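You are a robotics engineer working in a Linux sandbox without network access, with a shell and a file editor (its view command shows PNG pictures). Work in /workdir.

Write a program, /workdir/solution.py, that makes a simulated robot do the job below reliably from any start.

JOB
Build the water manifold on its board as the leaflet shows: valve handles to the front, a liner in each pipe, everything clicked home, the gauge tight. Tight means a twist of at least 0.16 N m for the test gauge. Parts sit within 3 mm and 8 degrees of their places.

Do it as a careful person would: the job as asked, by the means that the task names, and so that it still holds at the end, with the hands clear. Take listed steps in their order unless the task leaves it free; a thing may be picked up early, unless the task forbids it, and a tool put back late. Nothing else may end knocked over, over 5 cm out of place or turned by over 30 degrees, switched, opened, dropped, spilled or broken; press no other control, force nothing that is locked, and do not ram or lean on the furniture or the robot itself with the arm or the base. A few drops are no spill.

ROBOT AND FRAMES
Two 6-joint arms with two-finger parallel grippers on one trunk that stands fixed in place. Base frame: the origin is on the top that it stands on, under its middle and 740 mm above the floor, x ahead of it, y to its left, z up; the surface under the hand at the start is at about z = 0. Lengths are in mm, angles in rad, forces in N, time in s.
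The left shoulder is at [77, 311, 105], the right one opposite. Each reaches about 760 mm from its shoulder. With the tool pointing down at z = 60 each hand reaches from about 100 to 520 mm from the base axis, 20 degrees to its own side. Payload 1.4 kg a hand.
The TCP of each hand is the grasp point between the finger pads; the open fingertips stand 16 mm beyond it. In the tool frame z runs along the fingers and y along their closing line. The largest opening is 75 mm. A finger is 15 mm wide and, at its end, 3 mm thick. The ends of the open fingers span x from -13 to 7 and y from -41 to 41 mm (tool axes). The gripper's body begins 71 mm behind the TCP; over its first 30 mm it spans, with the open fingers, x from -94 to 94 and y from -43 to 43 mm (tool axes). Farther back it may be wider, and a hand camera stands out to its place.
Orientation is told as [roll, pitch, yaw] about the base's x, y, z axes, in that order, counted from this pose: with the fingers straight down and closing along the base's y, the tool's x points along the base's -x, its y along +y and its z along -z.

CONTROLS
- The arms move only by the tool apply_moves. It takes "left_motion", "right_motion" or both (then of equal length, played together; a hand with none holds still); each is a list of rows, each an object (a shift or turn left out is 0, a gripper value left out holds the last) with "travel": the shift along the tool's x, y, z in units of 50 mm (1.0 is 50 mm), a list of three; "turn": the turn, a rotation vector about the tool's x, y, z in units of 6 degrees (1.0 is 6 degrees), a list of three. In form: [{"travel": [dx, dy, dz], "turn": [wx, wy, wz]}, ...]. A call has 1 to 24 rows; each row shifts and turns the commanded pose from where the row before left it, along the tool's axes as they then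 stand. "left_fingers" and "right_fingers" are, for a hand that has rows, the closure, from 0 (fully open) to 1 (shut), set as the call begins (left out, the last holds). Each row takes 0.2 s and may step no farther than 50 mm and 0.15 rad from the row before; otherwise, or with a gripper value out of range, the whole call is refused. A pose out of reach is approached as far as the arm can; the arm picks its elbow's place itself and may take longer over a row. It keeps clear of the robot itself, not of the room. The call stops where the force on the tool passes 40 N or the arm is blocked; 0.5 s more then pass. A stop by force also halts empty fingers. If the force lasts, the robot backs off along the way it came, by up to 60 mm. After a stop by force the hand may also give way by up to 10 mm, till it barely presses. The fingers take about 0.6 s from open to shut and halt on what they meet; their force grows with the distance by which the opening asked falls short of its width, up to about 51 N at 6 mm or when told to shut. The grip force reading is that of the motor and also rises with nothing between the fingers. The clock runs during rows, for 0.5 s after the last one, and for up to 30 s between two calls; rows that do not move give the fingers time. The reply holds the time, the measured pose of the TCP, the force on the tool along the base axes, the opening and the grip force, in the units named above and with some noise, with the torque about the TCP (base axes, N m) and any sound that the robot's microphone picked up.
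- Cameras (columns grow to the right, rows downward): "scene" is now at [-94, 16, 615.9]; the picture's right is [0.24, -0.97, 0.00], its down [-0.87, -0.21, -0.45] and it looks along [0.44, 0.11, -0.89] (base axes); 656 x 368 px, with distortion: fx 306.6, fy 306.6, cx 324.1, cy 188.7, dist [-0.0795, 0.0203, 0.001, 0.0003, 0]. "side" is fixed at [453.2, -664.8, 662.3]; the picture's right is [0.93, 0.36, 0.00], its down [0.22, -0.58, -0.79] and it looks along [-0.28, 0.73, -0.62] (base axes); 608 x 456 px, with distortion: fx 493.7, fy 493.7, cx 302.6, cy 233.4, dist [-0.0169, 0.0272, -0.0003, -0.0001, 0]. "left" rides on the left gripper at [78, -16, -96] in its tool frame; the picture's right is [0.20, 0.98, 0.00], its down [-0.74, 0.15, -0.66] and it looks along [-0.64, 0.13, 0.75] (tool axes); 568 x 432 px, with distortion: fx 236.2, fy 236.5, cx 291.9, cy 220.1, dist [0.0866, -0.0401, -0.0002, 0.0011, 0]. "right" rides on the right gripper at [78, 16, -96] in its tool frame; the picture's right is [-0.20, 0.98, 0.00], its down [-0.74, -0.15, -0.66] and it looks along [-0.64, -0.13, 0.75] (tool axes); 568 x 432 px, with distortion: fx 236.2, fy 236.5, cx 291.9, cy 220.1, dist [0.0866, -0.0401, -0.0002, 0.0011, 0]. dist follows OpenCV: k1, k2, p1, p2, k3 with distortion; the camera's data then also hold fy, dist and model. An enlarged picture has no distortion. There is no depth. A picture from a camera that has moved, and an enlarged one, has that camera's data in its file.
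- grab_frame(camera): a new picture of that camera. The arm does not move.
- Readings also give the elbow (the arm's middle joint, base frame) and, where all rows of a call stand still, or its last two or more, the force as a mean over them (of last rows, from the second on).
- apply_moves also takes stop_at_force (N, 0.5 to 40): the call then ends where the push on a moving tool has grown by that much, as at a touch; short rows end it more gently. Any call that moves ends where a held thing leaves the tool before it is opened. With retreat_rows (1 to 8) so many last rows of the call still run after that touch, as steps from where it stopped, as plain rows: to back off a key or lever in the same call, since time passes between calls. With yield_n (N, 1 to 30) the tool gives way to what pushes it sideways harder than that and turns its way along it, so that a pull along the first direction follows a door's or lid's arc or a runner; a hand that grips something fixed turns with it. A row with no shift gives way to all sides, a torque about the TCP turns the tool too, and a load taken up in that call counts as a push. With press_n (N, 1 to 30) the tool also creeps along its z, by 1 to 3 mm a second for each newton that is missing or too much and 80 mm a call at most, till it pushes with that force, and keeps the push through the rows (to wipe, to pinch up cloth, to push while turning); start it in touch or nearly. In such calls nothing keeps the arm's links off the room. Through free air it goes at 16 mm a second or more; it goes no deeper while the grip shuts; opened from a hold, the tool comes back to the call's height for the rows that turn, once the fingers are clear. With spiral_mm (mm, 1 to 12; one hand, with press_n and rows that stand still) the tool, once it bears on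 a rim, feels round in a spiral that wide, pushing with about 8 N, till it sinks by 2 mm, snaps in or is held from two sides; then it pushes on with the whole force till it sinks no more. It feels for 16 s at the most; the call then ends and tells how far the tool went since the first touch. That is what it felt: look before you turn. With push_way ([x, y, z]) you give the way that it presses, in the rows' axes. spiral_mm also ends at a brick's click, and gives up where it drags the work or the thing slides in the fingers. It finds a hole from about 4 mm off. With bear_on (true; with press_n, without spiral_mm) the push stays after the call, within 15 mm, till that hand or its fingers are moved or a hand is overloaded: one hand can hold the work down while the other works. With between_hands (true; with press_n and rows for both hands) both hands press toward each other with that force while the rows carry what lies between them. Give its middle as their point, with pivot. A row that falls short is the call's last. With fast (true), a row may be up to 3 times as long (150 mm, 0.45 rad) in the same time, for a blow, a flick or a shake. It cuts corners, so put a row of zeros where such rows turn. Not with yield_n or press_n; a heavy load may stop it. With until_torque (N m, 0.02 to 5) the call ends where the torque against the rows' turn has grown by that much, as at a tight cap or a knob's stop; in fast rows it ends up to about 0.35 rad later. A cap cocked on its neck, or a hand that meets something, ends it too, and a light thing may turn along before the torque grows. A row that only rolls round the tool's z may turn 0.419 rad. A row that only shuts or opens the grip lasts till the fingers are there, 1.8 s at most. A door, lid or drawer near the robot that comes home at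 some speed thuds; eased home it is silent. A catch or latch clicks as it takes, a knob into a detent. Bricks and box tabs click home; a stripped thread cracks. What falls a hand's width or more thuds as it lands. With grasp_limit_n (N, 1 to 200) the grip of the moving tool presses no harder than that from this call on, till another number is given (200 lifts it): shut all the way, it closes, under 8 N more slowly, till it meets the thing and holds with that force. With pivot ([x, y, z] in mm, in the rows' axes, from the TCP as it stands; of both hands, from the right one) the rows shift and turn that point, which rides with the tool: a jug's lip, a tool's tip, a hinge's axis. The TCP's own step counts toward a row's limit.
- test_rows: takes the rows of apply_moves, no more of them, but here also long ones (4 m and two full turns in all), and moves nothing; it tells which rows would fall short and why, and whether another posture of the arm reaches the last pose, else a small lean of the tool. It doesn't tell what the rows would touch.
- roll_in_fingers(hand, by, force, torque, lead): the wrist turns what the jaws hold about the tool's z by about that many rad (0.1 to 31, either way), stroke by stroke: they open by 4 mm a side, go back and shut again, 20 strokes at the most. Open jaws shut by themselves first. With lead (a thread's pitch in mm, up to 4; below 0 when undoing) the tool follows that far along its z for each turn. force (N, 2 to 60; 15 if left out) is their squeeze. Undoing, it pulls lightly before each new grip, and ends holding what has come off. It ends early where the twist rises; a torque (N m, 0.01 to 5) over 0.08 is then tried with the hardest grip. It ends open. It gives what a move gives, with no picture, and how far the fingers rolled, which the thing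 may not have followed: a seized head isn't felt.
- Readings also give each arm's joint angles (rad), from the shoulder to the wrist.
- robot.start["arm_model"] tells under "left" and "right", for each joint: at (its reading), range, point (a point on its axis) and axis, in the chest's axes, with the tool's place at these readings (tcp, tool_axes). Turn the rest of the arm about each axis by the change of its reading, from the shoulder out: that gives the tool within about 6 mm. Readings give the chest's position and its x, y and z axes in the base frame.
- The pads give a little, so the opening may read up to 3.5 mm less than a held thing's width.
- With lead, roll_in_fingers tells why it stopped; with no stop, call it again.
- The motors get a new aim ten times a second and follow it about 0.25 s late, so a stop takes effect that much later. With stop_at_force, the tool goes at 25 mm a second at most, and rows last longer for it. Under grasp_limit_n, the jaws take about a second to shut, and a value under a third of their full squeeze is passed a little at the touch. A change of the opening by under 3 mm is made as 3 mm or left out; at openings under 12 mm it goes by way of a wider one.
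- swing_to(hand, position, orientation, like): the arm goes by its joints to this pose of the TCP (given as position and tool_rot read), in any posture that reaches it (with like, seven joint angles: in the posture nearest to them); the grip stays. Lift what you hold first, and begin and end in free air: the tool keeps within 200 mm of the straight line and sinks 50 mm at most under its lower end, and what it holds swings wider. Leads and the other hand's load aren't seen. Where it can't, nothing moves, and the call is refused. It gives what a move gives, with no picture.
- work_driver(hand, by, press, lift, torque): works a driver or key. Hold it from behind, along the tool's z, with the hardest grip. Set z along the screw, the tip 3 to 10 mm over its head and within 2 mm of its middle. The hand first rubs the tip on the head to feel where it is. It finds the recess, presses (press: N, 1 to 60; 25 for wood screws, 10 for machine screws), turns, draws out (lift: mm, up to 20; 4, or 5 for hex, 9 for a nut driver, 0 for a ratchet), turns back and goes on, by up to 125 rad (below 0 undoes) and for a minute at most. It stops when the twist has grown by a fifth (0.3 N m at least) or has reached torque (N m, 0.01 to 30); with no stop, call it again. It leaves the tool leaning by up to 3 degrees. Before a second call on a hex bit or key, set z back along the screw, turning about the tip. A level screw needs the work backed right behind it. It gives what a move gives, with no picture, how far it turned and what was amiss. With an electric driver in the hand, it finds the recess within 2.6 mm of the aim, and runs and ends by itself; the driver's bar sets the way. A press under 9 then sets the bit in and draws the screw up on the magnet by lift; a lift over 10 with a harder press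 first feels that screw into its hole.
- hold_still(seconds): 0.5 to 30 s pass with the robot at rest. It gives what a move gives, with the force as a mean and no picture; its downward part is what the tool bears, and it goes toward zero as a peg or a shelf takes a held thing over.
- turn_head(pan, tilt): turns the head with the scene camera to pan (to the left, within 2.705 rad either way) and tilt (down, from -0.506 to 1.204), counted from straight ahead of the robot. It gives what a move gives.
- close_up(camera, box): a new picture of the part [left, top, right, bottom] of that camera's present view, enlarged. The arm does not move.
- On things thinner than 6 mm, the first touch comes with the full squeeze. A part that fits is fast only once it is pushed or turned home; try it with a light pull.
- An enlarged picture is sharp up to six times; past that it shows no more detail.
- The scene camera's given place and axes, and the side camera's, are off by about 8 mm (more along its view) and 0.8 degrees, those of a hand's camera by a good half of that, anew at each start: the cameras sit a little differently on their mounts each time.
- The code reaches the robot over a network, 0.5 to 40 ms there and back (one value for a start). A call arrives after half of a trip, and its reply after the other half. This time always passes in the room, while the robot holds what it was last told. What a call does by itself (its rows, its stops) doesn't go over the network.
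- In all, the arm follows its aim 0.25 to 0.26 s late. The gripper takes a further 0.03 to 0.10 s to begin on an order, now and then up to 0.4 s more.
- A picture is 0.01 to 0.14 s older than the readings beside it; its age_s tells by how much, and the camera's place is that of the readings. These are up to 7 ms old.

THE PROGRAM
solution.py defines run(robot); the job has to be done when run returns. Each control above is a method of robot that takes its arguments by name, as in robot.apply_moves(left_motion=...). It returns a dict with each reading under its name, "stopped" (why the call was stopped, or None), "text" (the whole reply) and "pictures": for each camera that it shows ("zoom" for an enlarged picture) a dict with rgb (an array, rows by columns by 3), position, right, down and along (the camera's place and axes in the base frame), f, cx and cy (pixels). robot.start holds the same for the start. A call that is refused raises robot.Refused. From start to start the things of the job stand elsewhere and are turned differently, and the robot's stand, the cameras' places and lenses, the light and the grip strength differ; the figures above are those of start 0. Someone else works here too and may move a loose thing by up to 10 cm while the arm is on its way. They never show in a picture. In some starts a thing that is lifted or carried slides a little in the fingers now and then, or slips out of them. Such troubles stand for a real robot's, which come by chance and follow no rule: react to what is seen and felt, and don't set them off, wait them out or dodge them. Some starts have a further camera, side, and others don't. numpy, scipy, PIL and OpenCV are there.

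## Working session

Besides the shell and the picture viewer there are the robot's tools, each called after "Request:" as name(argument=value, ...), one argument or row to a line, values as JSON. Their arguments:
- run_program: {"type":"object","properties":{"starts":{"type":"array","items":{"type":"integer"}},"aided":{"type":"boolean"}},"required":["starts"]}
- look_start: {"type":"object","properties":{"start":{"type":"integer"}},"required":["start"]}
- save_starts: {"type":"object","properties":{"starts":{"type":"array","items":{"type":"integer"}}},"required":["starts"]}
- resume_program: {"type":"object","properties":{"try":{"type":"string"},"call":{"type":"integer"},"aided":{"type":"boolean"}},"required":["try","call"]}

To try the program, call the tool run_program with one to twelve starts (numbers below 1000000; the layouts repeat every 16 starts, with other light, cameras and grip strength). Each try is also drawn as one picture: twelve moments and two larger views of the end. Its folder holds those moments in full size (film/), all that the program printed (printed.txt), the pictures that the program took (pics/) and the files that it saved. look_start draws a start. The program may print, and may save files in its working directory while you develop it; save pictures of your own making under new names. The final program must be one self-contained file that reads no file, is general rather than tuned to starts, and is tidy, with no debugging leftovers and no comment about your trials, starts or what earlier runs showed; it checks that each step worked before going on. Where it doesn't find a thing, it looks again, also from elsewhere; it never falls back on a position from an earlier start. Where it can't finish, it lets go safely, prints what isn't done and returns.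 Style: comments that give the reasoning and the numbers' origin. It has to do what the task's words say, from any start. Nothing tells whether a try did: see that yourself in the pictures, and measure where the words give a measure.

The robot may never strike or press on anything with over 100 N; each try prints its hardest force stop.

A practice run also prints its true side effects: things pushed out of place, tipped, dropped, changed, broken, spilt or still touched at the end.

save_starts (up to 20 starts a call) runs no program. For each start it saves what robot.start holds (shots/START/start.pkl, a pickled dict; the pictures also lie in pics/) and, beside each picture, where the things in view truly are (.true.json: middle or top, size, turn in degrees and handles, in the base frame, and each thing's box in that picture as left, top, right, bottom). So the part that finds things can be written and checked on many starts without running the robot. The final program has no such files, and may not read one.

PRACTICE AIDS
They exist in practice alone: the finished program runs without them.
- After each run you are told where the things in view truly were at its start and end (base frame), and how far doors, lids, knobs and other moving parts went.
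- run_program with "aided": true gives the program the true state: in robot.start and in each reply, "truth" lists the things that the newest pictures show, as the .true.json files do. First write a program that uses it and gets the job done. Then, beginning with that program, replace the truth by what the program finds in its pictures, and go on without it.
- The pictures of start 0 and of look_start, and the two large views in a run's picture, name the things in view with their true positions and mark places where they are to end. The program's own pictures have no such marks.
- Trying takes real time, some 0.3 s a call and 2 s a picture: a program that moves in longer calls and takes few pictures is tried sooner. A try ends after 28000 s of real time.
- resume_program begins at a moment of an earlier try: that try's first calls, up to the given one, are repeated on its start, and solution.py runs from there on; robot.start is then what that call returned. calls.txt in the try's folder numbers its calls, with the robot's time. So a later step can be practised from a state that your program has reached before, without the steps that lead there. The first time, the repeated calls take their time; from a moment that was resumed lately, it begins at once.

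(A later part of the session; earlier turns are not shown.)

```bash
cd /workdir && cat src/h_plan.py
```

```text
# ---------------------------------------------------------------------------------------------
# Choosing the hand and the grasp
# ---------------------------------------------------------------------------------------------

Grip = namedtuple('Grip', 'width point pad headings alike depth push tilt')
# A move takes a part to a seat on its parent. Of the part's tilt in the fingers, a share is made up for.
Move = namedtuple('Move', 'cost hand grasp width parent seat share', defaults=[1.0])
HEADINGS = np.arange(0, 360, 15)
PITCHES = np.arange(-35, 61, 5)
ALL_PITCHES = np.arange(-180, 180, 5)

# For each kind of part: its width in the fingers; a point of it, and the point of the pads (x, z)
# that goes there; the headings from which it can be taken; the turns that leave it looking the same;
# how deep it goes into its seat; the hardest push that it may need; and the tilt at which it still enters.
GRIPS = {
    'bar': Grip(26, (0, -4, 15.5), (0, 3), (90, 270), (0,), CRADLE_TOP - CRADLE_FLOOR, 10, 0.01),
    'clamp': Grip(24, (0, 0, 10), (0.5, 9), (0, 180), (0, 180), PIN_TOP - CRADLE_TOP, 35, 0.02),
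    'gauge': Grip(50, (0, 0, 38), (0, 0), HEADINGS, HEADINGS, 10.5, 5, 0.02),
    'valve': Grip(26, (0, 0, 55), (-1, 0), (330, 345, 0, 15, 30), (0,), 20, 35, 0.02),
    'pipe': Grip(15.6, (0, 0, 70), (-1, 0), HEADINGS, HEADINGS, 21, 35, 0.03),
    'liner': Grip(15.2, (0, 0, 18.9), (1.5, 10.5), HEADINGS, HEADINGS, 18.1, 0, 0.14),
    'cap': Grip(25, (0, 0, 20), (-1, 3), HEADINGS, HEADINGS, 22, 35, 0.03),
    'hump': Grip(0, (0, 0, 17), (1, 15), HEADINGS, (0,), 12, 35, 0),    # of a clamp, under the shut fingers
}
# Further grips, with the fingertips, for parts that have fallen over: width, point, pad and headings.
RIGHTING_GRIPS = {
    'bar': [(15.4, (0, STUB_Y['blue'], 43), (0, 10.5), (0, 180))],
    'clamp': [(24, (0, 0, 6), (0, 10.5), (0, 180)), (59.6, (0, 0, 7), (0, 10), (90, 270))],
    'gauge': [(50, (0, 0, 31), (0, 8), HEADINGS)],
    'valve': [(26, (0, 0, z), (0, 8), (0, 180)) for z in (12, 52)] + [(38, (-6, 0, 50), (0, 9), (75, 90, 105, 255, 270, 285))],
    'pipe': [(15.6, (0, 0, z), (1, 10.5), HEADINGS) for z in (42, 66)],
    'liner': [(11.7, (0, 0, 8), (0, 10.5), HEADINGS)],
    'cap': [(25, (0, 0, 15), (0, 8), HEADINGS)],
}
SPARE = 14      # how much wider than a part the fingers go down round it
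HOVER = 28      # how high over its seat's mouth a part arrives
DETOUR = 4      # the cost of setting a part down on its way


def grasps(grip, pitches=PITCHES):
    """The tool's pose in the part's frame, for each pitch and heading."""
    return (shift(*grip.point) @ spin(2, HEADINGS * DEG) @ spin(1, np.pi - pitches[:, None] * DEG)
            @ shift(-grip.pad[0], 0, -grip.pad[1]))


def only(headings):
    """The cost that rules out all other headings."""
    return np.where(np.isin(HEADINGS, headings), 0, np.inf)


def tilt_in_fingers(held, grasp):
    """The turn about a held part's foot that would bring it back to the tilt of the planned grasp."""
    return as_six(inverse(held) @ inverse(grasp)) * [0, 0, 0, 1, 1, 0]


class Planner:
    def __init__(self, world):
        self.world = world
        self.failed = []    # part, hand and tool pose of the grasps that came to nothing

    def rises(self, name, pose, tools):
        """How far over its grasp the hand looks at a part, and how far it lifts it."""
        heights = carry(pose, self.world.things[name].shape.corners())[:, 2]
        look = max(Room.LOOSE_TOP, heights.max()) + 31 - tools[..., 2, 3]     # the fingertips stay 15 mm over it
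        return look, (100 if kind_of(name) == 'pipe' else 80) - heights.min()

    def lifted(self, hand, tools, rise):
        """Tool poses so much higher. Close to the shoulder, which overhangs, they slant away along the fingers' plane."""
        away = np.clip(100 - length(tools[..., :2, 3] - arm_base(hand)[:2, 3]), 0, 35) * np.minimum(rise / 40, 1.3)
        return shift(-away * tools[..., 0, 0], -away * tools[..., 1, 0], rise) @ tools

    def raised(self, hand, tools, rise):
        """Like lifted, but leaning outward where the wrist would else be at its stop."""
        poses = self.lifted(hand, tools, rise)
        beyond = self.world.read_for(hand, np.nan_to_num(posture(hand, poses), nan=1.0))[..., 3] - JOINT_HIGH[3]
        out = poses[..., :2, 3] - arm_base(hand)[:2, 3]
        yaw = np.arctan2(out[..., 1], out[..., 0])
        # Near the shoulder, only a third of a lean goes to the wrist.
        leaning = np.clip(np.maximum(beyond + 0.16, 3 * beyond + 0.21), 0, np.clip(rise / 170, 0.25, 0.5))
        turn = spin(2, yaw) @ spin(1, -leaning) @ spin(2, -yaw)
        poses[..., :3, :3] = (turn @ poses)[..., :3, :3]
        return poses

    def rate(self, room, tools, stops, opening, push=0.0, spare=1.0):
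        """The cost of each tool pose, by the joints' room and the gaps round the hand.

        Each stop is a rise over the pose and the floor that the hand has to clear there.
        """
        hand, costs = room.hand, np.zeros(tools.shape[:-2])
        for i, (rise, floor) in enumerate(stops):
            true = posture(hand, (self.raised if floor else self.lifted)(hand, tools, rise))
            live = np.isfinite(costs) & (joint_room(true) > -0.1)
            costs[~live] = np.inf
            if not live.any():
                break
            true = true[live]
            read = self.world.read_for(hand, true)
            slack = joint_room(read) - 0.035 * spare
            if push and i == 0:
                slack = np.minimum(slack, joint_room(read + give(hand, read, -push * UP)) + 0.03 * (1 - spare))
            tips, rest = room.clearance(true, opening, None, floor)
            gap = np.minimum(tips - 2 * spare, rest - 4 * spare)
            cost = 0.5 * np.exp(-np.maximum(slack, 0) / 0.04) + 1.5 * np.exp(-np.maximum(gap, 0) / 4)
            cost += abs(true[:, 4:] - [np.pi / 2, 0]) @ [0.2, 0.05]
            costs[live] += np.where((slack > 0) & (gap > 0), cost, np.inf)
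        return costs

    def taking(self, room, name, pose, grip, pitches=PITCHES):
        tools = pose @ grasps(grip, pitches)
        look, lift = self.rises(name, pose, tools)
        costs = self.rate(room, tools, [(3, 0), (25, 0), (look, Room.LOOSE_TOP), (lift, Room.LOOSE_TOP)], grip.width + SPARE)
        if kind_of(name) == 'valve':    # its turn shows best with the handle toward the camera
            costs += 0.6 * np.sin(HEADINGS * DEG) ** 2
        # The open fingers go straight down past the part, so their closing line has to be about level.
        slant = abs(tools[..., 2, 1])
        return costs + only(grip.headings) + np.where(slant < 0.35, 10 * slant ** 2, np.inf)

    def seating(self, room, name, tools, spare=1.0):
        grip = GRIPS[kind_of(name)]
        stops = [(11 if kind_of(name) == 'liner' else 4, 0), (grip.depth + 8, 0), (grip.depth + HOVER, 1)]
        # A pitched hand pushes with its weak wrist, and its camera sees the seat from the side.
        pitch = 180 - lean(tools) / DEG
        costs = self.rate(room, tools, stops, grip.width + 10, grip.push, spare) + (pitch / 25) ** 2
        if kind_of(name) == 'gauge' and spare == 1:     # the hand has to turn it upright there
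            costs += np.select([pitch < 3, pitch < 16], [0, 3], np.inf)
        return costs

    def best(self, hand, name, taking, leaving, parent, seat, turns):
        """The cheapest grasp that serves at both ends, with the part left in any of these turns."""
        grip = GRIPS[kind_of(name)]
        total = np.array([taking + np.roll(leaving, -list(HEADINGS).index(turn), 1) for turn in turns])
        turn, pitch, heading_ = np.unravel_index(total.argmin(), total.shape)
        return Move(total.min(), hand, grasps(grip)[pitch, heading_], grip.width, parent, seat @ spin(2, turns[turn] * DEG))

    def resting_places(self, room, hands):
        """A few places on the table with free room round them, the best for these arms first."""
        places = grid((120, 400, -500, 500), 10)
        free = room.gaps(places[:, None] + np.vstack([20 * circle(6), 40 * circle(12)]) + 10 * UP, -30).min(1)
        reach = np.array([length(places[:, :2] - arm_base(hand)[:2, 3]) for hand in hands])
        costs = np.where((free > 0) & (reach.min(0) > 215), abs(reach.max(0) - 300) - 4 * free, np.inf)
        for _ in range(5):
            place = places[costs.argmin()]
            if np.isfinite(costs.min()):
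                yield shift(*place)
            costs[length(places - place) < 50] = np.inf

    def relays(self, rooms, name, taking, seating, parent, seat):
        """Moves to a place on the table from which the part can be taken to its seat."""
        grip = GRIPS[kind_of(name)]
        for place in self.resting_places(rooms['left'], SIDE):
            # The part will not stand quite where it was meant to, so the way on must allow for that.
            there = {hand: [self.taking(rooms[hand], name, place @ shift(*aside), grip._replace(headings=HEADINGS))
                            for aside in 7 * circle(3)] for hand in SIDE}
            there = {hand: np.max(costs, 0) for hand, costs in there.items()}
            for turn in HEADINGS[::2] if len(grip.alike) < 3 else (0,):
                onward = min(self.best(hand, name, np.roll(there[hand], -list(HEADINGS).index(turn), 1) + only(grip.headings),
                                       seating[hand], parent, seat, grip.alike).cost for hand in SIDE)
                for hand in SIDE:
                    move = self.best(hand, name, taking[hand], there[hand], 'table', place,
                                     (turn,) if len(grip.alike) < 3 else grip.alike)
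                    yield move._replace(cost=move.cost + onward + DETOUR)

    def rightings(self, rooms, name, bias):
        """Moves that take a fallen part as nearly from its top end as the table lets the hand."""
        main = GRIPS[kind_of(name)]
        for grip in [main] + [Grip(*spare, *main[4:]) for spare in RIGHTING_GRIPS[kind_of(name)]]:
            choice = grasps(grip, ALL_PITCHES)
            for hand in SIDE:
                costs = self.taking(rooms[hand], name, self.world.pose(name), grip, ALL_PITCHES)
                costs += bias(hand, choice) + abs(ALL_PITCHES[:, None]) / 6
                yield Move(costs.min(), hand, choice.reshape(-1, 4, 4)[costs.argmin()], grip.width, 'table', None)

    def looks(self, rooms, name):
        """Moves that only bring a hand over a part."""
        pose = self.world.pose(name)
        tools = shift(*carry(pose, self.world.things[name].shape.middle()[None])[0]) @ grasps(GRIPS['hump'])
        for hand in SIDE:
            costs = self.rate(rooms[hand], tools, [(self.rises(name, pose, tools)[0], Room.LOOSE_TOP)], 40) + abs(PITCHES[:, None]) / 30
            yield Move(costs.min(), hand, inverse(pose) @ tools.reshape(-1, 4, 4)[costs.argmin()], 40 - SPARE, 'table', None)

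    def plan(self, name, parent, seat, at_work, arrived):
        """The next move of a part: to its seat, or else to a place from which it can be taken there."""
        world, grip, pose = self.world, GRIPS[kind_of(name)], self.world.pose(name)
        rooms = {hand: Room(world, hand, [name, *SIDE]) for hand in SIDE}

        def bias(hand, choice):
            """Changing arms takes time; a hand over the part keeps its turn unless another is much better."""
            def unlike(tool):
                return np.minimum(3 - np.sum((pose @ choice)[..., :3, :3] * tool[:3, :3], (2, 3)), 1)

            shunned = sum(0.5 + 3 * (unlike(tool) < 0.15) for *whose, tool in self.failed if whose == [name, hand])
            return shunned + (arrived * unlike(world.pose(hand)) if hand == at_work else 0.8 + arrived)

        def cheapest():
            return min(moves, key=lambda move: move.cost)

        taking = {hand: self.taking(rooms[hand], name, pose, grip) + bias(hand, grasps(grip)) for hand in SIDE}
        seating = {hand: self.seating(rooms[hand], name, world.pose(parent) @ seat @ grasps(grip)) for hand in SIDE}
        moves = [self.best(hand, name, taking[hand], seating[hand], parent, seat, grip.alike) for hand in SIDE]
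        if world.things[name].parent != parent:
            if cheapest().cost > DETOUR + 3 and any(np.isfinite(costs).any() for costs in taking.values()):
                moves += self.relays(rooms, name, taking, seating, parent, seat)
            if cheapest().cost == np.inf:
                # From afar a part's pose may be misjudged, so the hand first goes to look.
                moves += self.rightings(rooms, name, bias) if arrived else self.looks(rooms, name)
        if cheapest().cost == np.inf:
            raise Trouble(f'no grasp takes the {name} to its place')
        return cheapest()

    def pushing(self, name):
        """The hand, and its pose against a clamp, that pushes the clamp home."""
        tools = self.world.pose(name) @ grasps(GRIPS['hump'])
        costs = {hand: self.seating(Room(self.world, hand, [name, *SIDE]), 'hump', tools) for hand in SIDE}
        hand = min(SIDE, key=lambda hand: costs[hand].min())
        if not np.isfinite(costs[hand].min()):
            raise Trouble(f'no hand gets at the {name}')
        return hand, grasps(GRIPS['hump']).reshape(-1, 4, 4)[costs[hand].argmin()]

    def setting_down(self, room, tools, move, spare=0.3):
        return self.rate(room, tools, [(3, 0), (25, 0), (85, Room.LOOSE_TOP)], move.width + 12, 0, spare)

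    def aim(self, name, move, turns):
        """Fits a move to the way that the part now lies in the fingers. None if the arm cannot follow it."""
        world, grip = self.world, GRIPS[kind_of(name)]
        room, tool = Room(world, move.hand, [name, *SIDE]), world.pose(move.hand)
        held = inverse(tool) @ world.pose(name)
        tilt, shares = tilt_in_fingers(held, move.grasp), np.linspace(1, 0, 5)
        seats = move.seat @ spin(2, np.array(turns) * DEG)
        tools = world.pose(move.parent) @ seats[:, None] @ inverse(np.array([held @ nudge(tilt * (1 - share)) for share in shares]))
        if move.parent == 'table':
            costs = self.setting_down(room, tools, move)
        else:
            costs = self.seating(room, name, tools, 0.3)
        left = (1 - shares) * length(tilt) / grip.tilt
        costs += np.where(left <= 1, 3 * left ** 2, np.inf) + 0.3 * (np.array(turns) > 0)[:, None]
        turn, share = np.unravel_index(costs.argmin(), costs.shape)
        return move._replace(seat=seats[turn], share=shares[share]) if np.isfinite(costs.min()) else None

    def rest(self, name, move):
        """A move that sets the held part on the table to be taken anew: upright, or else on its side."""
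        world, shape = self.world, self.world.things[name].shape
        rooms = {hand: Room(world, hand, [name, *SIDE]) for hand in SIDE}
        room, held = rooms[move.hand], inverse(world.pose(move.hand)) @ world.pose(name)
        turns = spin(2, HEADINGS * DEG) @ spin(1, np.pi - np.arange(-70, 71, 2.5)[:, None] * DEG) @ held
        places = [*self.resting_places(room, [move.hand]), shift(*carry(world.pose(name), shape.middle()[None])[0, :2])]
        seats = (np.array(places)[:, None, None] @ shape.grounded(turns)).reshape(-1, 4, 4)
        seats = seats[room.gaps(carry(seats, shape.skin(16)) + 6 * UP).min(1) > 4]
        tools, tilts = seats @ inverse(held), lean(seats)
        costs = self.setting_down(room, tools, move, 1) + ((180 - lean(tools) / DEG) / 50) ** 2
        # It rights itself while its middle is well over its foot.
        foot = shape.corners()[shape.corners()[:, 2] < 2]
        stands = tilts < 0.6 * np.arctan2(np.ptp(foot[:, :2], axis=0).min() / 2, shape.middle()[2])
        costs += np.where(stands, tilts, 30 * DEG + abs(tilts - np.pi / 2)) / (3 * DEG)
        # On its side, it has to leave a hand room to come from nearer its top end, 40 degrees off its axis.
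        flat = np.flatnonzero(~stands & (costs < costs[~stands].min(initial=np.inf) + 5))
        swivels = inverse(held) @ shift(z=8) @ spin(1, ALL_PITCHES * DEG) @ shift(z=-8)
        swivels = swivels[abs(lean(swivels) - 140 * DEG) < 2.6 * DEG]
        onward = np.full(len(seats), 10.0)
        for hand in SIDE:
            rated = self.setting_down(rooms[hand], seats[flat, None] @ swivels, move, 1.5)
            onward[flat] = np.minimum(onward[flat], rated.min(1, initial=np.inf))
        costs += onward * ~stands
        if not np.isfinite(costs).any():
            raise Trouble(f'there is nowhere to set the {name} down')
        return move._replace(parent='table', seat=seats[costs.argmin()], share=1.0)
```

```bash
cd /workdir && cat src/i_job.py
```

```text
# ---------------------------------------------------------------------------------------------
# The job
# ---------------------------------------------------------------------------------------------

BAR_WEIGHT = 6.5
SNAPS = ('clamp', 'valve', 'pipe', 'cap')
SMALL = ('pipe', 'liner', 'cap')    # these are aimed by enlarged pictures


def steps():
    """The leaflet's steps: each part, the thing it sits on, and its pose there."""
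    yield 'bar', 'board', shift(z=CRADLE_FLOOR)
    yield 'first clamp', 'board', shift(0, PIN_Y, CRADLE_TOP)
    yield 'second clamp', 'board', shift(0, -PIN_Y, CRADLE_TOP)
    yield 'gauge', 'bar', shift(0, PORT_Y, PORT_TOP - GRIPS['gauge'].depth)
    for colour in OUTLETS:
        yield colour + ' valve', 'bar', shift(0, STUB_Y[colour], STUB_TOP - GRIPS['valve'].depth)
    for kind, under, top in (('pipe', 'valve', 66), ('liner', 'pipe', 83.8), ('cap', 'pipe', 85.3)):
        for colour in OUTLETS:
            yield f'{colour} {kind}', f'{colour} {under}', shift(z=top - GRIPS[kind].depth)


class Job:
    def __init__(self, robot):
        self.rig = Rig(robot)
        self.world = self.rig.world
        self.finder, self.planner = Finder(self.rig), Planner(self.world)
        self.hand = None    # the one at work; the other is parked
        self.move = None    # of the part in hand
        self.origin = None  # the parent and the pose from which that was taken
        self.troubles = Trouble, robot.Refused, np.linalg.LinAlgError
        self.done = []
        self.fast = set()   # the parts that were heard to snap home, and the gauge once tight

    def use(self, hand):
        if self.hand not in (hand, None):
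            self.rig.park(self.hand)
        self.hand = hand

    def holds(self, name):
        return self.world.things[name].parent in SIDE

    def held(self, name):
        """A held part's pose in the tool."""
        return inverse(self.world.pose(self.hand)) @ self.world.pose(name)

    def seat(self):
        return self.world.pose(self.move.parent) @ self.move.seat

    def over(self, name, rise):
        """The tool's pose that has the held part so high over its seat."""
        held = self.held(name)
        left = tilt_in_fingers(held, self.move.grasp) * (1 - self.move.share)
        return self.world.pose(self.move.parent) @ shift(z=rise) @ self.move.seat @ inverse(held @ nudge(left))

    def offset(self, name):
        """Where a part is thought to be, against its seat."""
        pose = inverse(self.world.pose(self.move.parent)) @ self.world.pose(name)
        return np.r_[pose[:3, 3] - self.move.seat[:3, 3], as_six(inverse(self.move.seat) @ pose)[3:]]

    def foot(self, name):
        """The lowest corners of a held part, in the tool."""
        corners = self.world.things[name].shape.corners()
        return carry(self.held(name), corners[corners[:, 2] < 2])

    def height(self, name):
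        """How high the highest point of a held part's foot is over its seat."""
        return carry(inverse(self.seat()) @ self.world.pose(self.hand), self.foot(name))[:, 2].max()

    def approach(self, name, parent, seat):
        """Brings a hand over a part, and returns that pose once the part is seen right under it."""
        world, rig = self.world, self.rig
        seen = False
        for _ in range(8):
            if not self.finder.known(name):
                self.finder.look_again(name)
                self.hand, seen = None, False
            if not self.finder.known(name):
                raise Trouble(f'the {name} is not to be found')
            move = self.move = self.planner.plan(name, parent, seat, self.hand, seen)
            pose = world.pose(name)
            above = self.planner.raised(move.hand, pose @ move.grasp, self.planner.rises(name, pose, pose @ move.grasp)[0])
            off = as_six(inverse(world.pose(move.hand)) @ above)
            if seen and move.hand == self.hand and length(off[:3]) < 30 and length(off[3:]) < 0.45:
                return above
            self.use(move.hand)
            self.planner.failed.append((name, move.hand, above))    # unless the hand gets there
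            rig.travel(move.hand, posture(move.hand, above), move.width + SPARE)
            self.planner.failed.pop()
            seen = self.finder.spot(move.hand, name)
        raise Trouble(f'the {name} cannot be made out')

    def take(self, name, parent, seat):
        """Closes a hand on a part, and lifts it unless it stands in its seat already."""
        world, rig, grip = self.world, self.rig, GRIPS[kind_of(name)]
        above = self.approach(name, parent, seat)
        hand, pose, seated = self.hand, world.pose(name), world.things[name].parent == parent
        tool = pose @ self.move.grasp
        self.origin = world.things[name].parent, inverse(world.pose(world.things[name].parent)) @ pose
        if abs(world.opening[hand] - self.move.width - SPARE) > 4:
            rig.set_fingers(hand, self.move.width + SPARE)
        self.planner.failed.append((name, hand, tool))      # unless the fingers close on it
        rig.steer(hand, above, 25)
        rig.steer(hand, self.planner.lifted(hand, tool, 15), 20)
        miss = rig.servo(hand, tool, 0.7 if kind_of(name) == 'liner' else 1.8, pace=10)
        if length(miss[0]) > 6 or abs(rig.set_fingers(hand, 0) - self.move.width) > 3.8:
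            self.finder.astray.add(name)
            raise Trouble(f'the fingers did not close on the {name}')
        self.planner.failed.pop()
        self.finder.empty[name].clear()
        # The flat fingers square the part up and centre it; only its place in their plane stays.
        off = as_six(inverse(world.pose(hand)) @ tool) * [1, 0, 1, 0, 1, 0]
        world.put(name, hand, nudge(off) @ inverse(self.move.grasp), (0, 0, 0, 0, 0, 0.12 * (kind_of(name) == 'valve')))
        self.finder.loosen(name, 1.5)
        if seated and self.move.parent == parent:
            if len(grip.alike) > 1:
                turn = heading(inverse(world.pose(parent) @ seat) @ pose)
                step = 2 * np.pi / len(grip.alike)
                self.move = self.move._replace(seat=seat @ spin(2, step * round(turn / step)))
            return self.sight(name)
        rig.weight[hand] = BAR_WEIGHT * (name == 'bar')
        rig.steer(hand, self.planner.lifted(hand, tool, 25), 12)
        rig.servo(hand, self.planner.raised(hand, tool, self.planner.rises(name, pose, tool)[1]), 6, pace=25)
        self.finder.held(self.finder.close_up(hand, name, 15) if kind_of(name) in SMALL else rig.view(hand), name)

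    def sight(self, name, close=None):
        """Looks at the held part and its seat; failing that, in the other enlargement."""
        close = kind_of(name) in SMALL if close is None else close
        self.finder.shake(self.move.parent)
        seen = self.finder.sight(self.hand, name, close) or self.finder.sight(self.hand, name, not close)
        if not seen and self.move.parent != 'table':
            raise Trouble(f'the {name} or its seat cannot be made out')

    def keep_aim(self, name):
        aimed = self.planner.aim(name, self.move, (0,))
        if not aimed:
            raise Trouble(f'the {name} has shifted in the fingers')
        self.move = aimed

    def bring(self, name, rise):
        """Carries the held part over its seat, with room to spare should it slide, and looks at both."""
        load = self.world.things[name].shape, self.held(name)
        above = self.planner.raised(self.hand, self.over(name, rise), HOVER)
        self.rig.travel(self.hand, self.rig.reach(self.hand, above), load=load)
        self.sight(name, False)
        self.keep_aim(name)

    def enter(self, name):
        """Gets the held part's foot into its seat. Where it lands on the rim, it is lifted and aimed anew."""
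        rig, hand, mouth = self.rig, self.hand, GRIPS[kind_of(name)].depth
        # A miss that the pictures do not show is searched for on a small circle.
        for aside in shift(*np.vstack([np.zeros((2, 3)), 1.3 * circle(6)[[0, 3, 1, 4, 2, 5]]]).T):
            rig.servo(hand, aside @ self.over(name, mouth + 5), 1.5, self.foot(name))
            self.sight(name)
            if kind_of(name) in SMALL:
                self.finder.cross_check(name)
            self.keep_aim(name)
            rig.servo(hand, aside @ self.over(name, mouth + 2.5), 0.6, self.foot(name))
            for rise in (mouth - 3, mouth - 8):
                rig.steer(hand, aside @ self.over(name, rise), 4, free=False)
            if name == 'bar':
                # The cradles' end walls have no lead-in: an end that lands on one is slid off it.
                for along in (0, 4, -4, 0):
                    rig.steer(hand, shift(*along * self.seat()[:3, 1]) @ self.over(name, 14), 4, free=False)
            self.sight(name)
            if self.height(name) < mouth - (4.5 if name == 'bar' else 2.5):
                return
        raise Trouble(f'the {name} does not enter its seat')

    def lower(self, name):
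        """Lowers the held part till it is home or holds the hand up. A liner falls the rest of the way."""
        lowest = 6 if kind_of(name) == 'liner' and self.move.parent != 'table' else -4
        for rise in np.arange(self.offset(name)[2] - 7, lowest - 5, -7):
            self.rig.steer(self.hand, self.over(name, max(rise, lowest)), 4, free=False)
            if self.offset(name)[2] > rise + 5:
                break

    def let_go(self, name):
        """Opens the fingers with the arm slack, and draws the hand up and clear."""
        world, rig, hand, kind = self.world, self.rig, self.hand, kind_of(name)
        rig.weight[hand] = 0.0
        rig.play(hand, [rig.lead(hand, world.q[hand], 0.5)] * 2)
        proud = kind in SNAPS and name not in self.fast and self.move.parent != 'table'
        world.put(name, self.move.parent, self.move.seat @ shift(z=proud * max(0, self.offset(name)[2])),
                  (0.4, 0.4, 2, 0.008, 0.008, 0.1 * (kind == 'valve')))
        for touched in (name, name, self.move.parent):
            self.finder.shake(touched)
        rig.set_fingers(hand, self.move.width + 12)
        top = carry(world.pose(name), world.things[name].shape.corners())[:, 2].max()
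        tool = world.pose(hand)
        rig.steer(hand, shift(z=12) @ tool, 8)
        rig.steer(hand, self.planner.raised(hand, tool, max(top, Room.LOOSE_TOP) + 30 - tool[2, 3]), 20)

    def set_down(self, name):
        self.bring(name, 15)
        self.lower(name)
        self.let_go(name)
        self.world.doubt(self.world.things[name].slot, (2, 2, 0, 0, 0, 0))
        if name not in self.finder.LOOSE:   # it stands on a narrow foot
            self.finder.astray.add(name)

    def screw(self):
        """Screws the gauge in, stroke by stroke, and tightens it."""
        world, rig, hand = self.world, self.rig, self.hand
        level = list(PITCHES).index(0)
        seat = self.seat()
        tools = seat @ shift(z=2) @ grasps(GRIPS['gauge'])[level]
        free = np.isfinite(self.planner.seating(Room(world, hand, ['gauge', *SIDE]), 'gauge', seat @ grasps(GRIPS['gauge'])[level]))
        # A stroke goes clockwise over the longest run of headings that the arm has room for.
        joined = free & np.roll(free, 1) & (abs(np.diff(posture(hand, tools)[np.arange(-1, len(tools)), 5])) < 1)
        runs = [np.argmin(np.roll(joined, -1 - i)[::-1]) for i in range(len(tools))]
        first, stroke = tools[np.argmax(runs)], max(runs) * 15 * DEG
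        if stroke < 0.5:
            raise Trouble('there is no room to turn the gauge')

        def turn(start, end, push=0.0):
            """Turns the tool clockwise about the port. Returns the twist, by the lag of the wrist's roll."""
            angles = np.linspace(start, end, int(abs(end - start) / 0.13) + 2)[1:]
            lag = rig.follow(hand, seat @ spin(2, -angles) @ inverse(seat) @ first, push)
            return SIDE[hand] * lag[5] * STIFFNESS[5] / 1000

        def regrip(angle, squeeze):
            rig.set_fingers(hand, GRIPS['gauge'].width + 12)
            turn(angle, 0)
            rig.servo(hand, first, 1.5)
            if abs(rig.set_fingers(hand, 0, squeeze) - GRIPS['gauge'].width) > 4:
                raise Trouble('the gauge is out of its port')

        world.put('gauge', 'bar', self.move.seat, (0.3, 0.3, 0.5, 0.008, 0.008, 0))
        angle = (heading(first) - heading(world.pose(hand)) + 0.2) % (2 * np.pi) - 0.2
        # The thread has four turns. A grip of 8 N slips at about 0.25 N m, which ends the free run
        # gently; one of 20 N slips at about 0.55 N m, well over the twist asked for and friction.
        for _ in range(int(6 * 2 * np.pi / stroke) + 3):
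            regrip(angle, 8)
            angle = stroke
            if turn(0, stroke, 2) > 0.15:
                regrip(angle, 20)
                twists = []
                for angle in np.arange(0.1, 0.51, 0.1):
                    twists.append(turn(angle - 0.1, angle))
                if max(twists) > 0.35:
                    return self.fast.add('gauge')
        raise Trouble('the gauge does not get tight')

    def is_home(self, name):
        """Looks at a part that was let go. Half the allowed turn leaves room for the look's own error."""
        view = self.finder.close_up(self.hand, name, 10, 30) if kind_of(name) in SMALL else self.rig.view(self.hand)
        if not (name in self.finder.settle(view, self.finder.in_sight(view, name)) or name in self.fast):
            self.world.things[name].parent = None
            return False
        off = self.offset(name)
        if kind_of(name) in SNAPS:
            return name in self.fast and abs(off[5]) < 4 * DEG
        # The clamps and the caps only snap home with the bar and the liners right down.
        return name == 'gauge' or abs(off[2]) < 4

    def advance(self, name, parent, seat, misses):
        """Takes a part on by one move, from wherever it is. Tells whether it is then home."""
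        kind = kind_of(name)
        if not self.holds(name):
            self.take(name, parent, seat)
        snaps = self.rig.snaps
        carried = self.move.parent == 'table' or self.height(name) > GRIPS[kind].depth or length(self.offset(name)[:2]) > 8
        if carried:
            aimed = misses < 2 and self.move.seat is not None and self.planner.aim(name, self.move, GRIPS[kind].alike)
            self.move = aimed or self.planner.rest(name, self.move)
            if self.move.parent == 'table':
                self.set_down(name)
                return False
            self.bring(name, GRIPS[kind].depth)
            self.enter(name)
        if name == 'gauge':
            self.screw()
        else:
            self.lower(name)
            # A hand that leans far would push askew, so it first takes the part anew in its seat.
            if kind in SNAPS and name not in self.fast and not (carried and lean(self.move.grasp) < 143 * DEG):
                self.rig.press(self.hand, self.over(name, 0), snaps)
            if self.rig.snaps > snaps:
                self.fast.add(name)
        self.let_go(name)
        return self.is_home(name)

    def back_off(self, name):
        """After a failure the hand goes straight up till it is clear, with the part if it holds it."""
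        world, rig, hand = self.world, self.rig, self.hand
        if self.holds(name) and name in self.fast:
            return self.let_go(name)
        load = (world.things[name].shape, self.held(name)) if self.holds(name) else None
        if not load:
            rig.set_fingers(hand, max(world.opening[hand], self.move.width + SPARE))
        rises = np.arange(0, 130, 10)
        poses = self.planner.raised(hand, np.array([world.pose(hand)] * len(rises)), rises)
        true = posture(hand, poses)
        within = np.flatnonzero(joint_room(true) > 0)
        if len(within):
            gaps = np.minimum(*Room(world, hand).clearance(true[within], world.opening[hand], load, Room.LOOSE_TOP))
            rig.servo(hand, poses[within[np.minimum(gaps, 12).argmax()]], 4, pace=10)

    def mark_slip(self, name, parent, seat):
        """A part that has slipped is taken to be in its seat if it was over that, else where it came from."""
        over_seat = length((inverse(self.world.pose(parent) @ seat) @ self.world.pose(self.hand))[:2, 3]) < 20
        self.world.put(name, *((parent, seat) if over_seat else self.origin), (1, 1, 1, 0.02, 0.02, 0))
        self.finder.astray.add(name)

    def fit(self, name, parent, seat):
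        """One part, from where it lies to its seat. A part that keeps missing is set down and taken anew."""
        misses = 0
        for _ in range(14):
            try:
                if self.advance(name, parent, seat, misses):
                    return
                misses = 0
            except self.troubles as trouble:
                print(f'Trying again: {trouble}.')
                if isinstance(trouble, Slip):
                    self.mark_slip(name, parent, seat)
                misses = (misses + 1) * self.holds(name)
                self.calmly(self.back_off, name)
        raise Trouble(f'the {name} could not be fitted')

    def push_home(self, name):
        """Pushes on a clamp with the shut fingers, as the gauge leaves no room to grip it."""
        world, rig = self.world, self.rig
        hand, grasp = self.planner.pushing(name)
        self.use(hand)
        above = self.planner.raised(hand, world.pose(name) @ grasp, GRIPS['hump'].depth + HOVER)
        rig.travel(hand, rig.reach(hand, above), 1)
        world.doubt(world.things[name].slot, (0, 0, 2, 0, 0, 0))
        view = rig.view(hand)
        self.finder.settle(view, self.finder.in_sight(view, name))
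        rig.servo(hand, shift(z=6) @ world.pose(name) @ grasp, 1.5)
        rig.press(hand, world.pose(name) @ grasp, rig.snaps)
        rig.steer(hand, above, 12)

    def build(self):
        self.finder.survey()
        for name, parent, seat in steps():
            self.fit(name, parent, seat)
            self.done.append(name)
            # A sideways push on a tall part rolls the bar, which can lever a clamp off its catch.
            if self.rig.popped:
                self.rig.popped = False
                for clamp in (part for part in self.done if kind_of(part) == 'clamp'):
                    self.calmly(self.push_home, clamp)

    def give_up(self):
        for name in [name for name, _, _ in steps() if self.holds(name)]:
            self.move = self.planner.rest(name, self.move)
            self.set_down(name)

    def calmly(self, action, *arguments):
        """Does what can be done of an action that only clears up."""
        try:
            if self.hand:
                action(*arguments)
        except self.troubles as trouble:
            print(f'While clearing up: {trouble}.')


def run(robot):
    job = Job(robot)
    try:
        job.build()
    except job.troubles as trouble:
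        print(f'Stopping: {trouble}.')
        job.calmly(job.give_up)
    job.calmly(job.use, None)
    left = [name for name, _, _ in steps() if name not in job.done]
    print('Not fitted: ' + ', '.join(left) + '.' if left else 'The manifold is built.')
```

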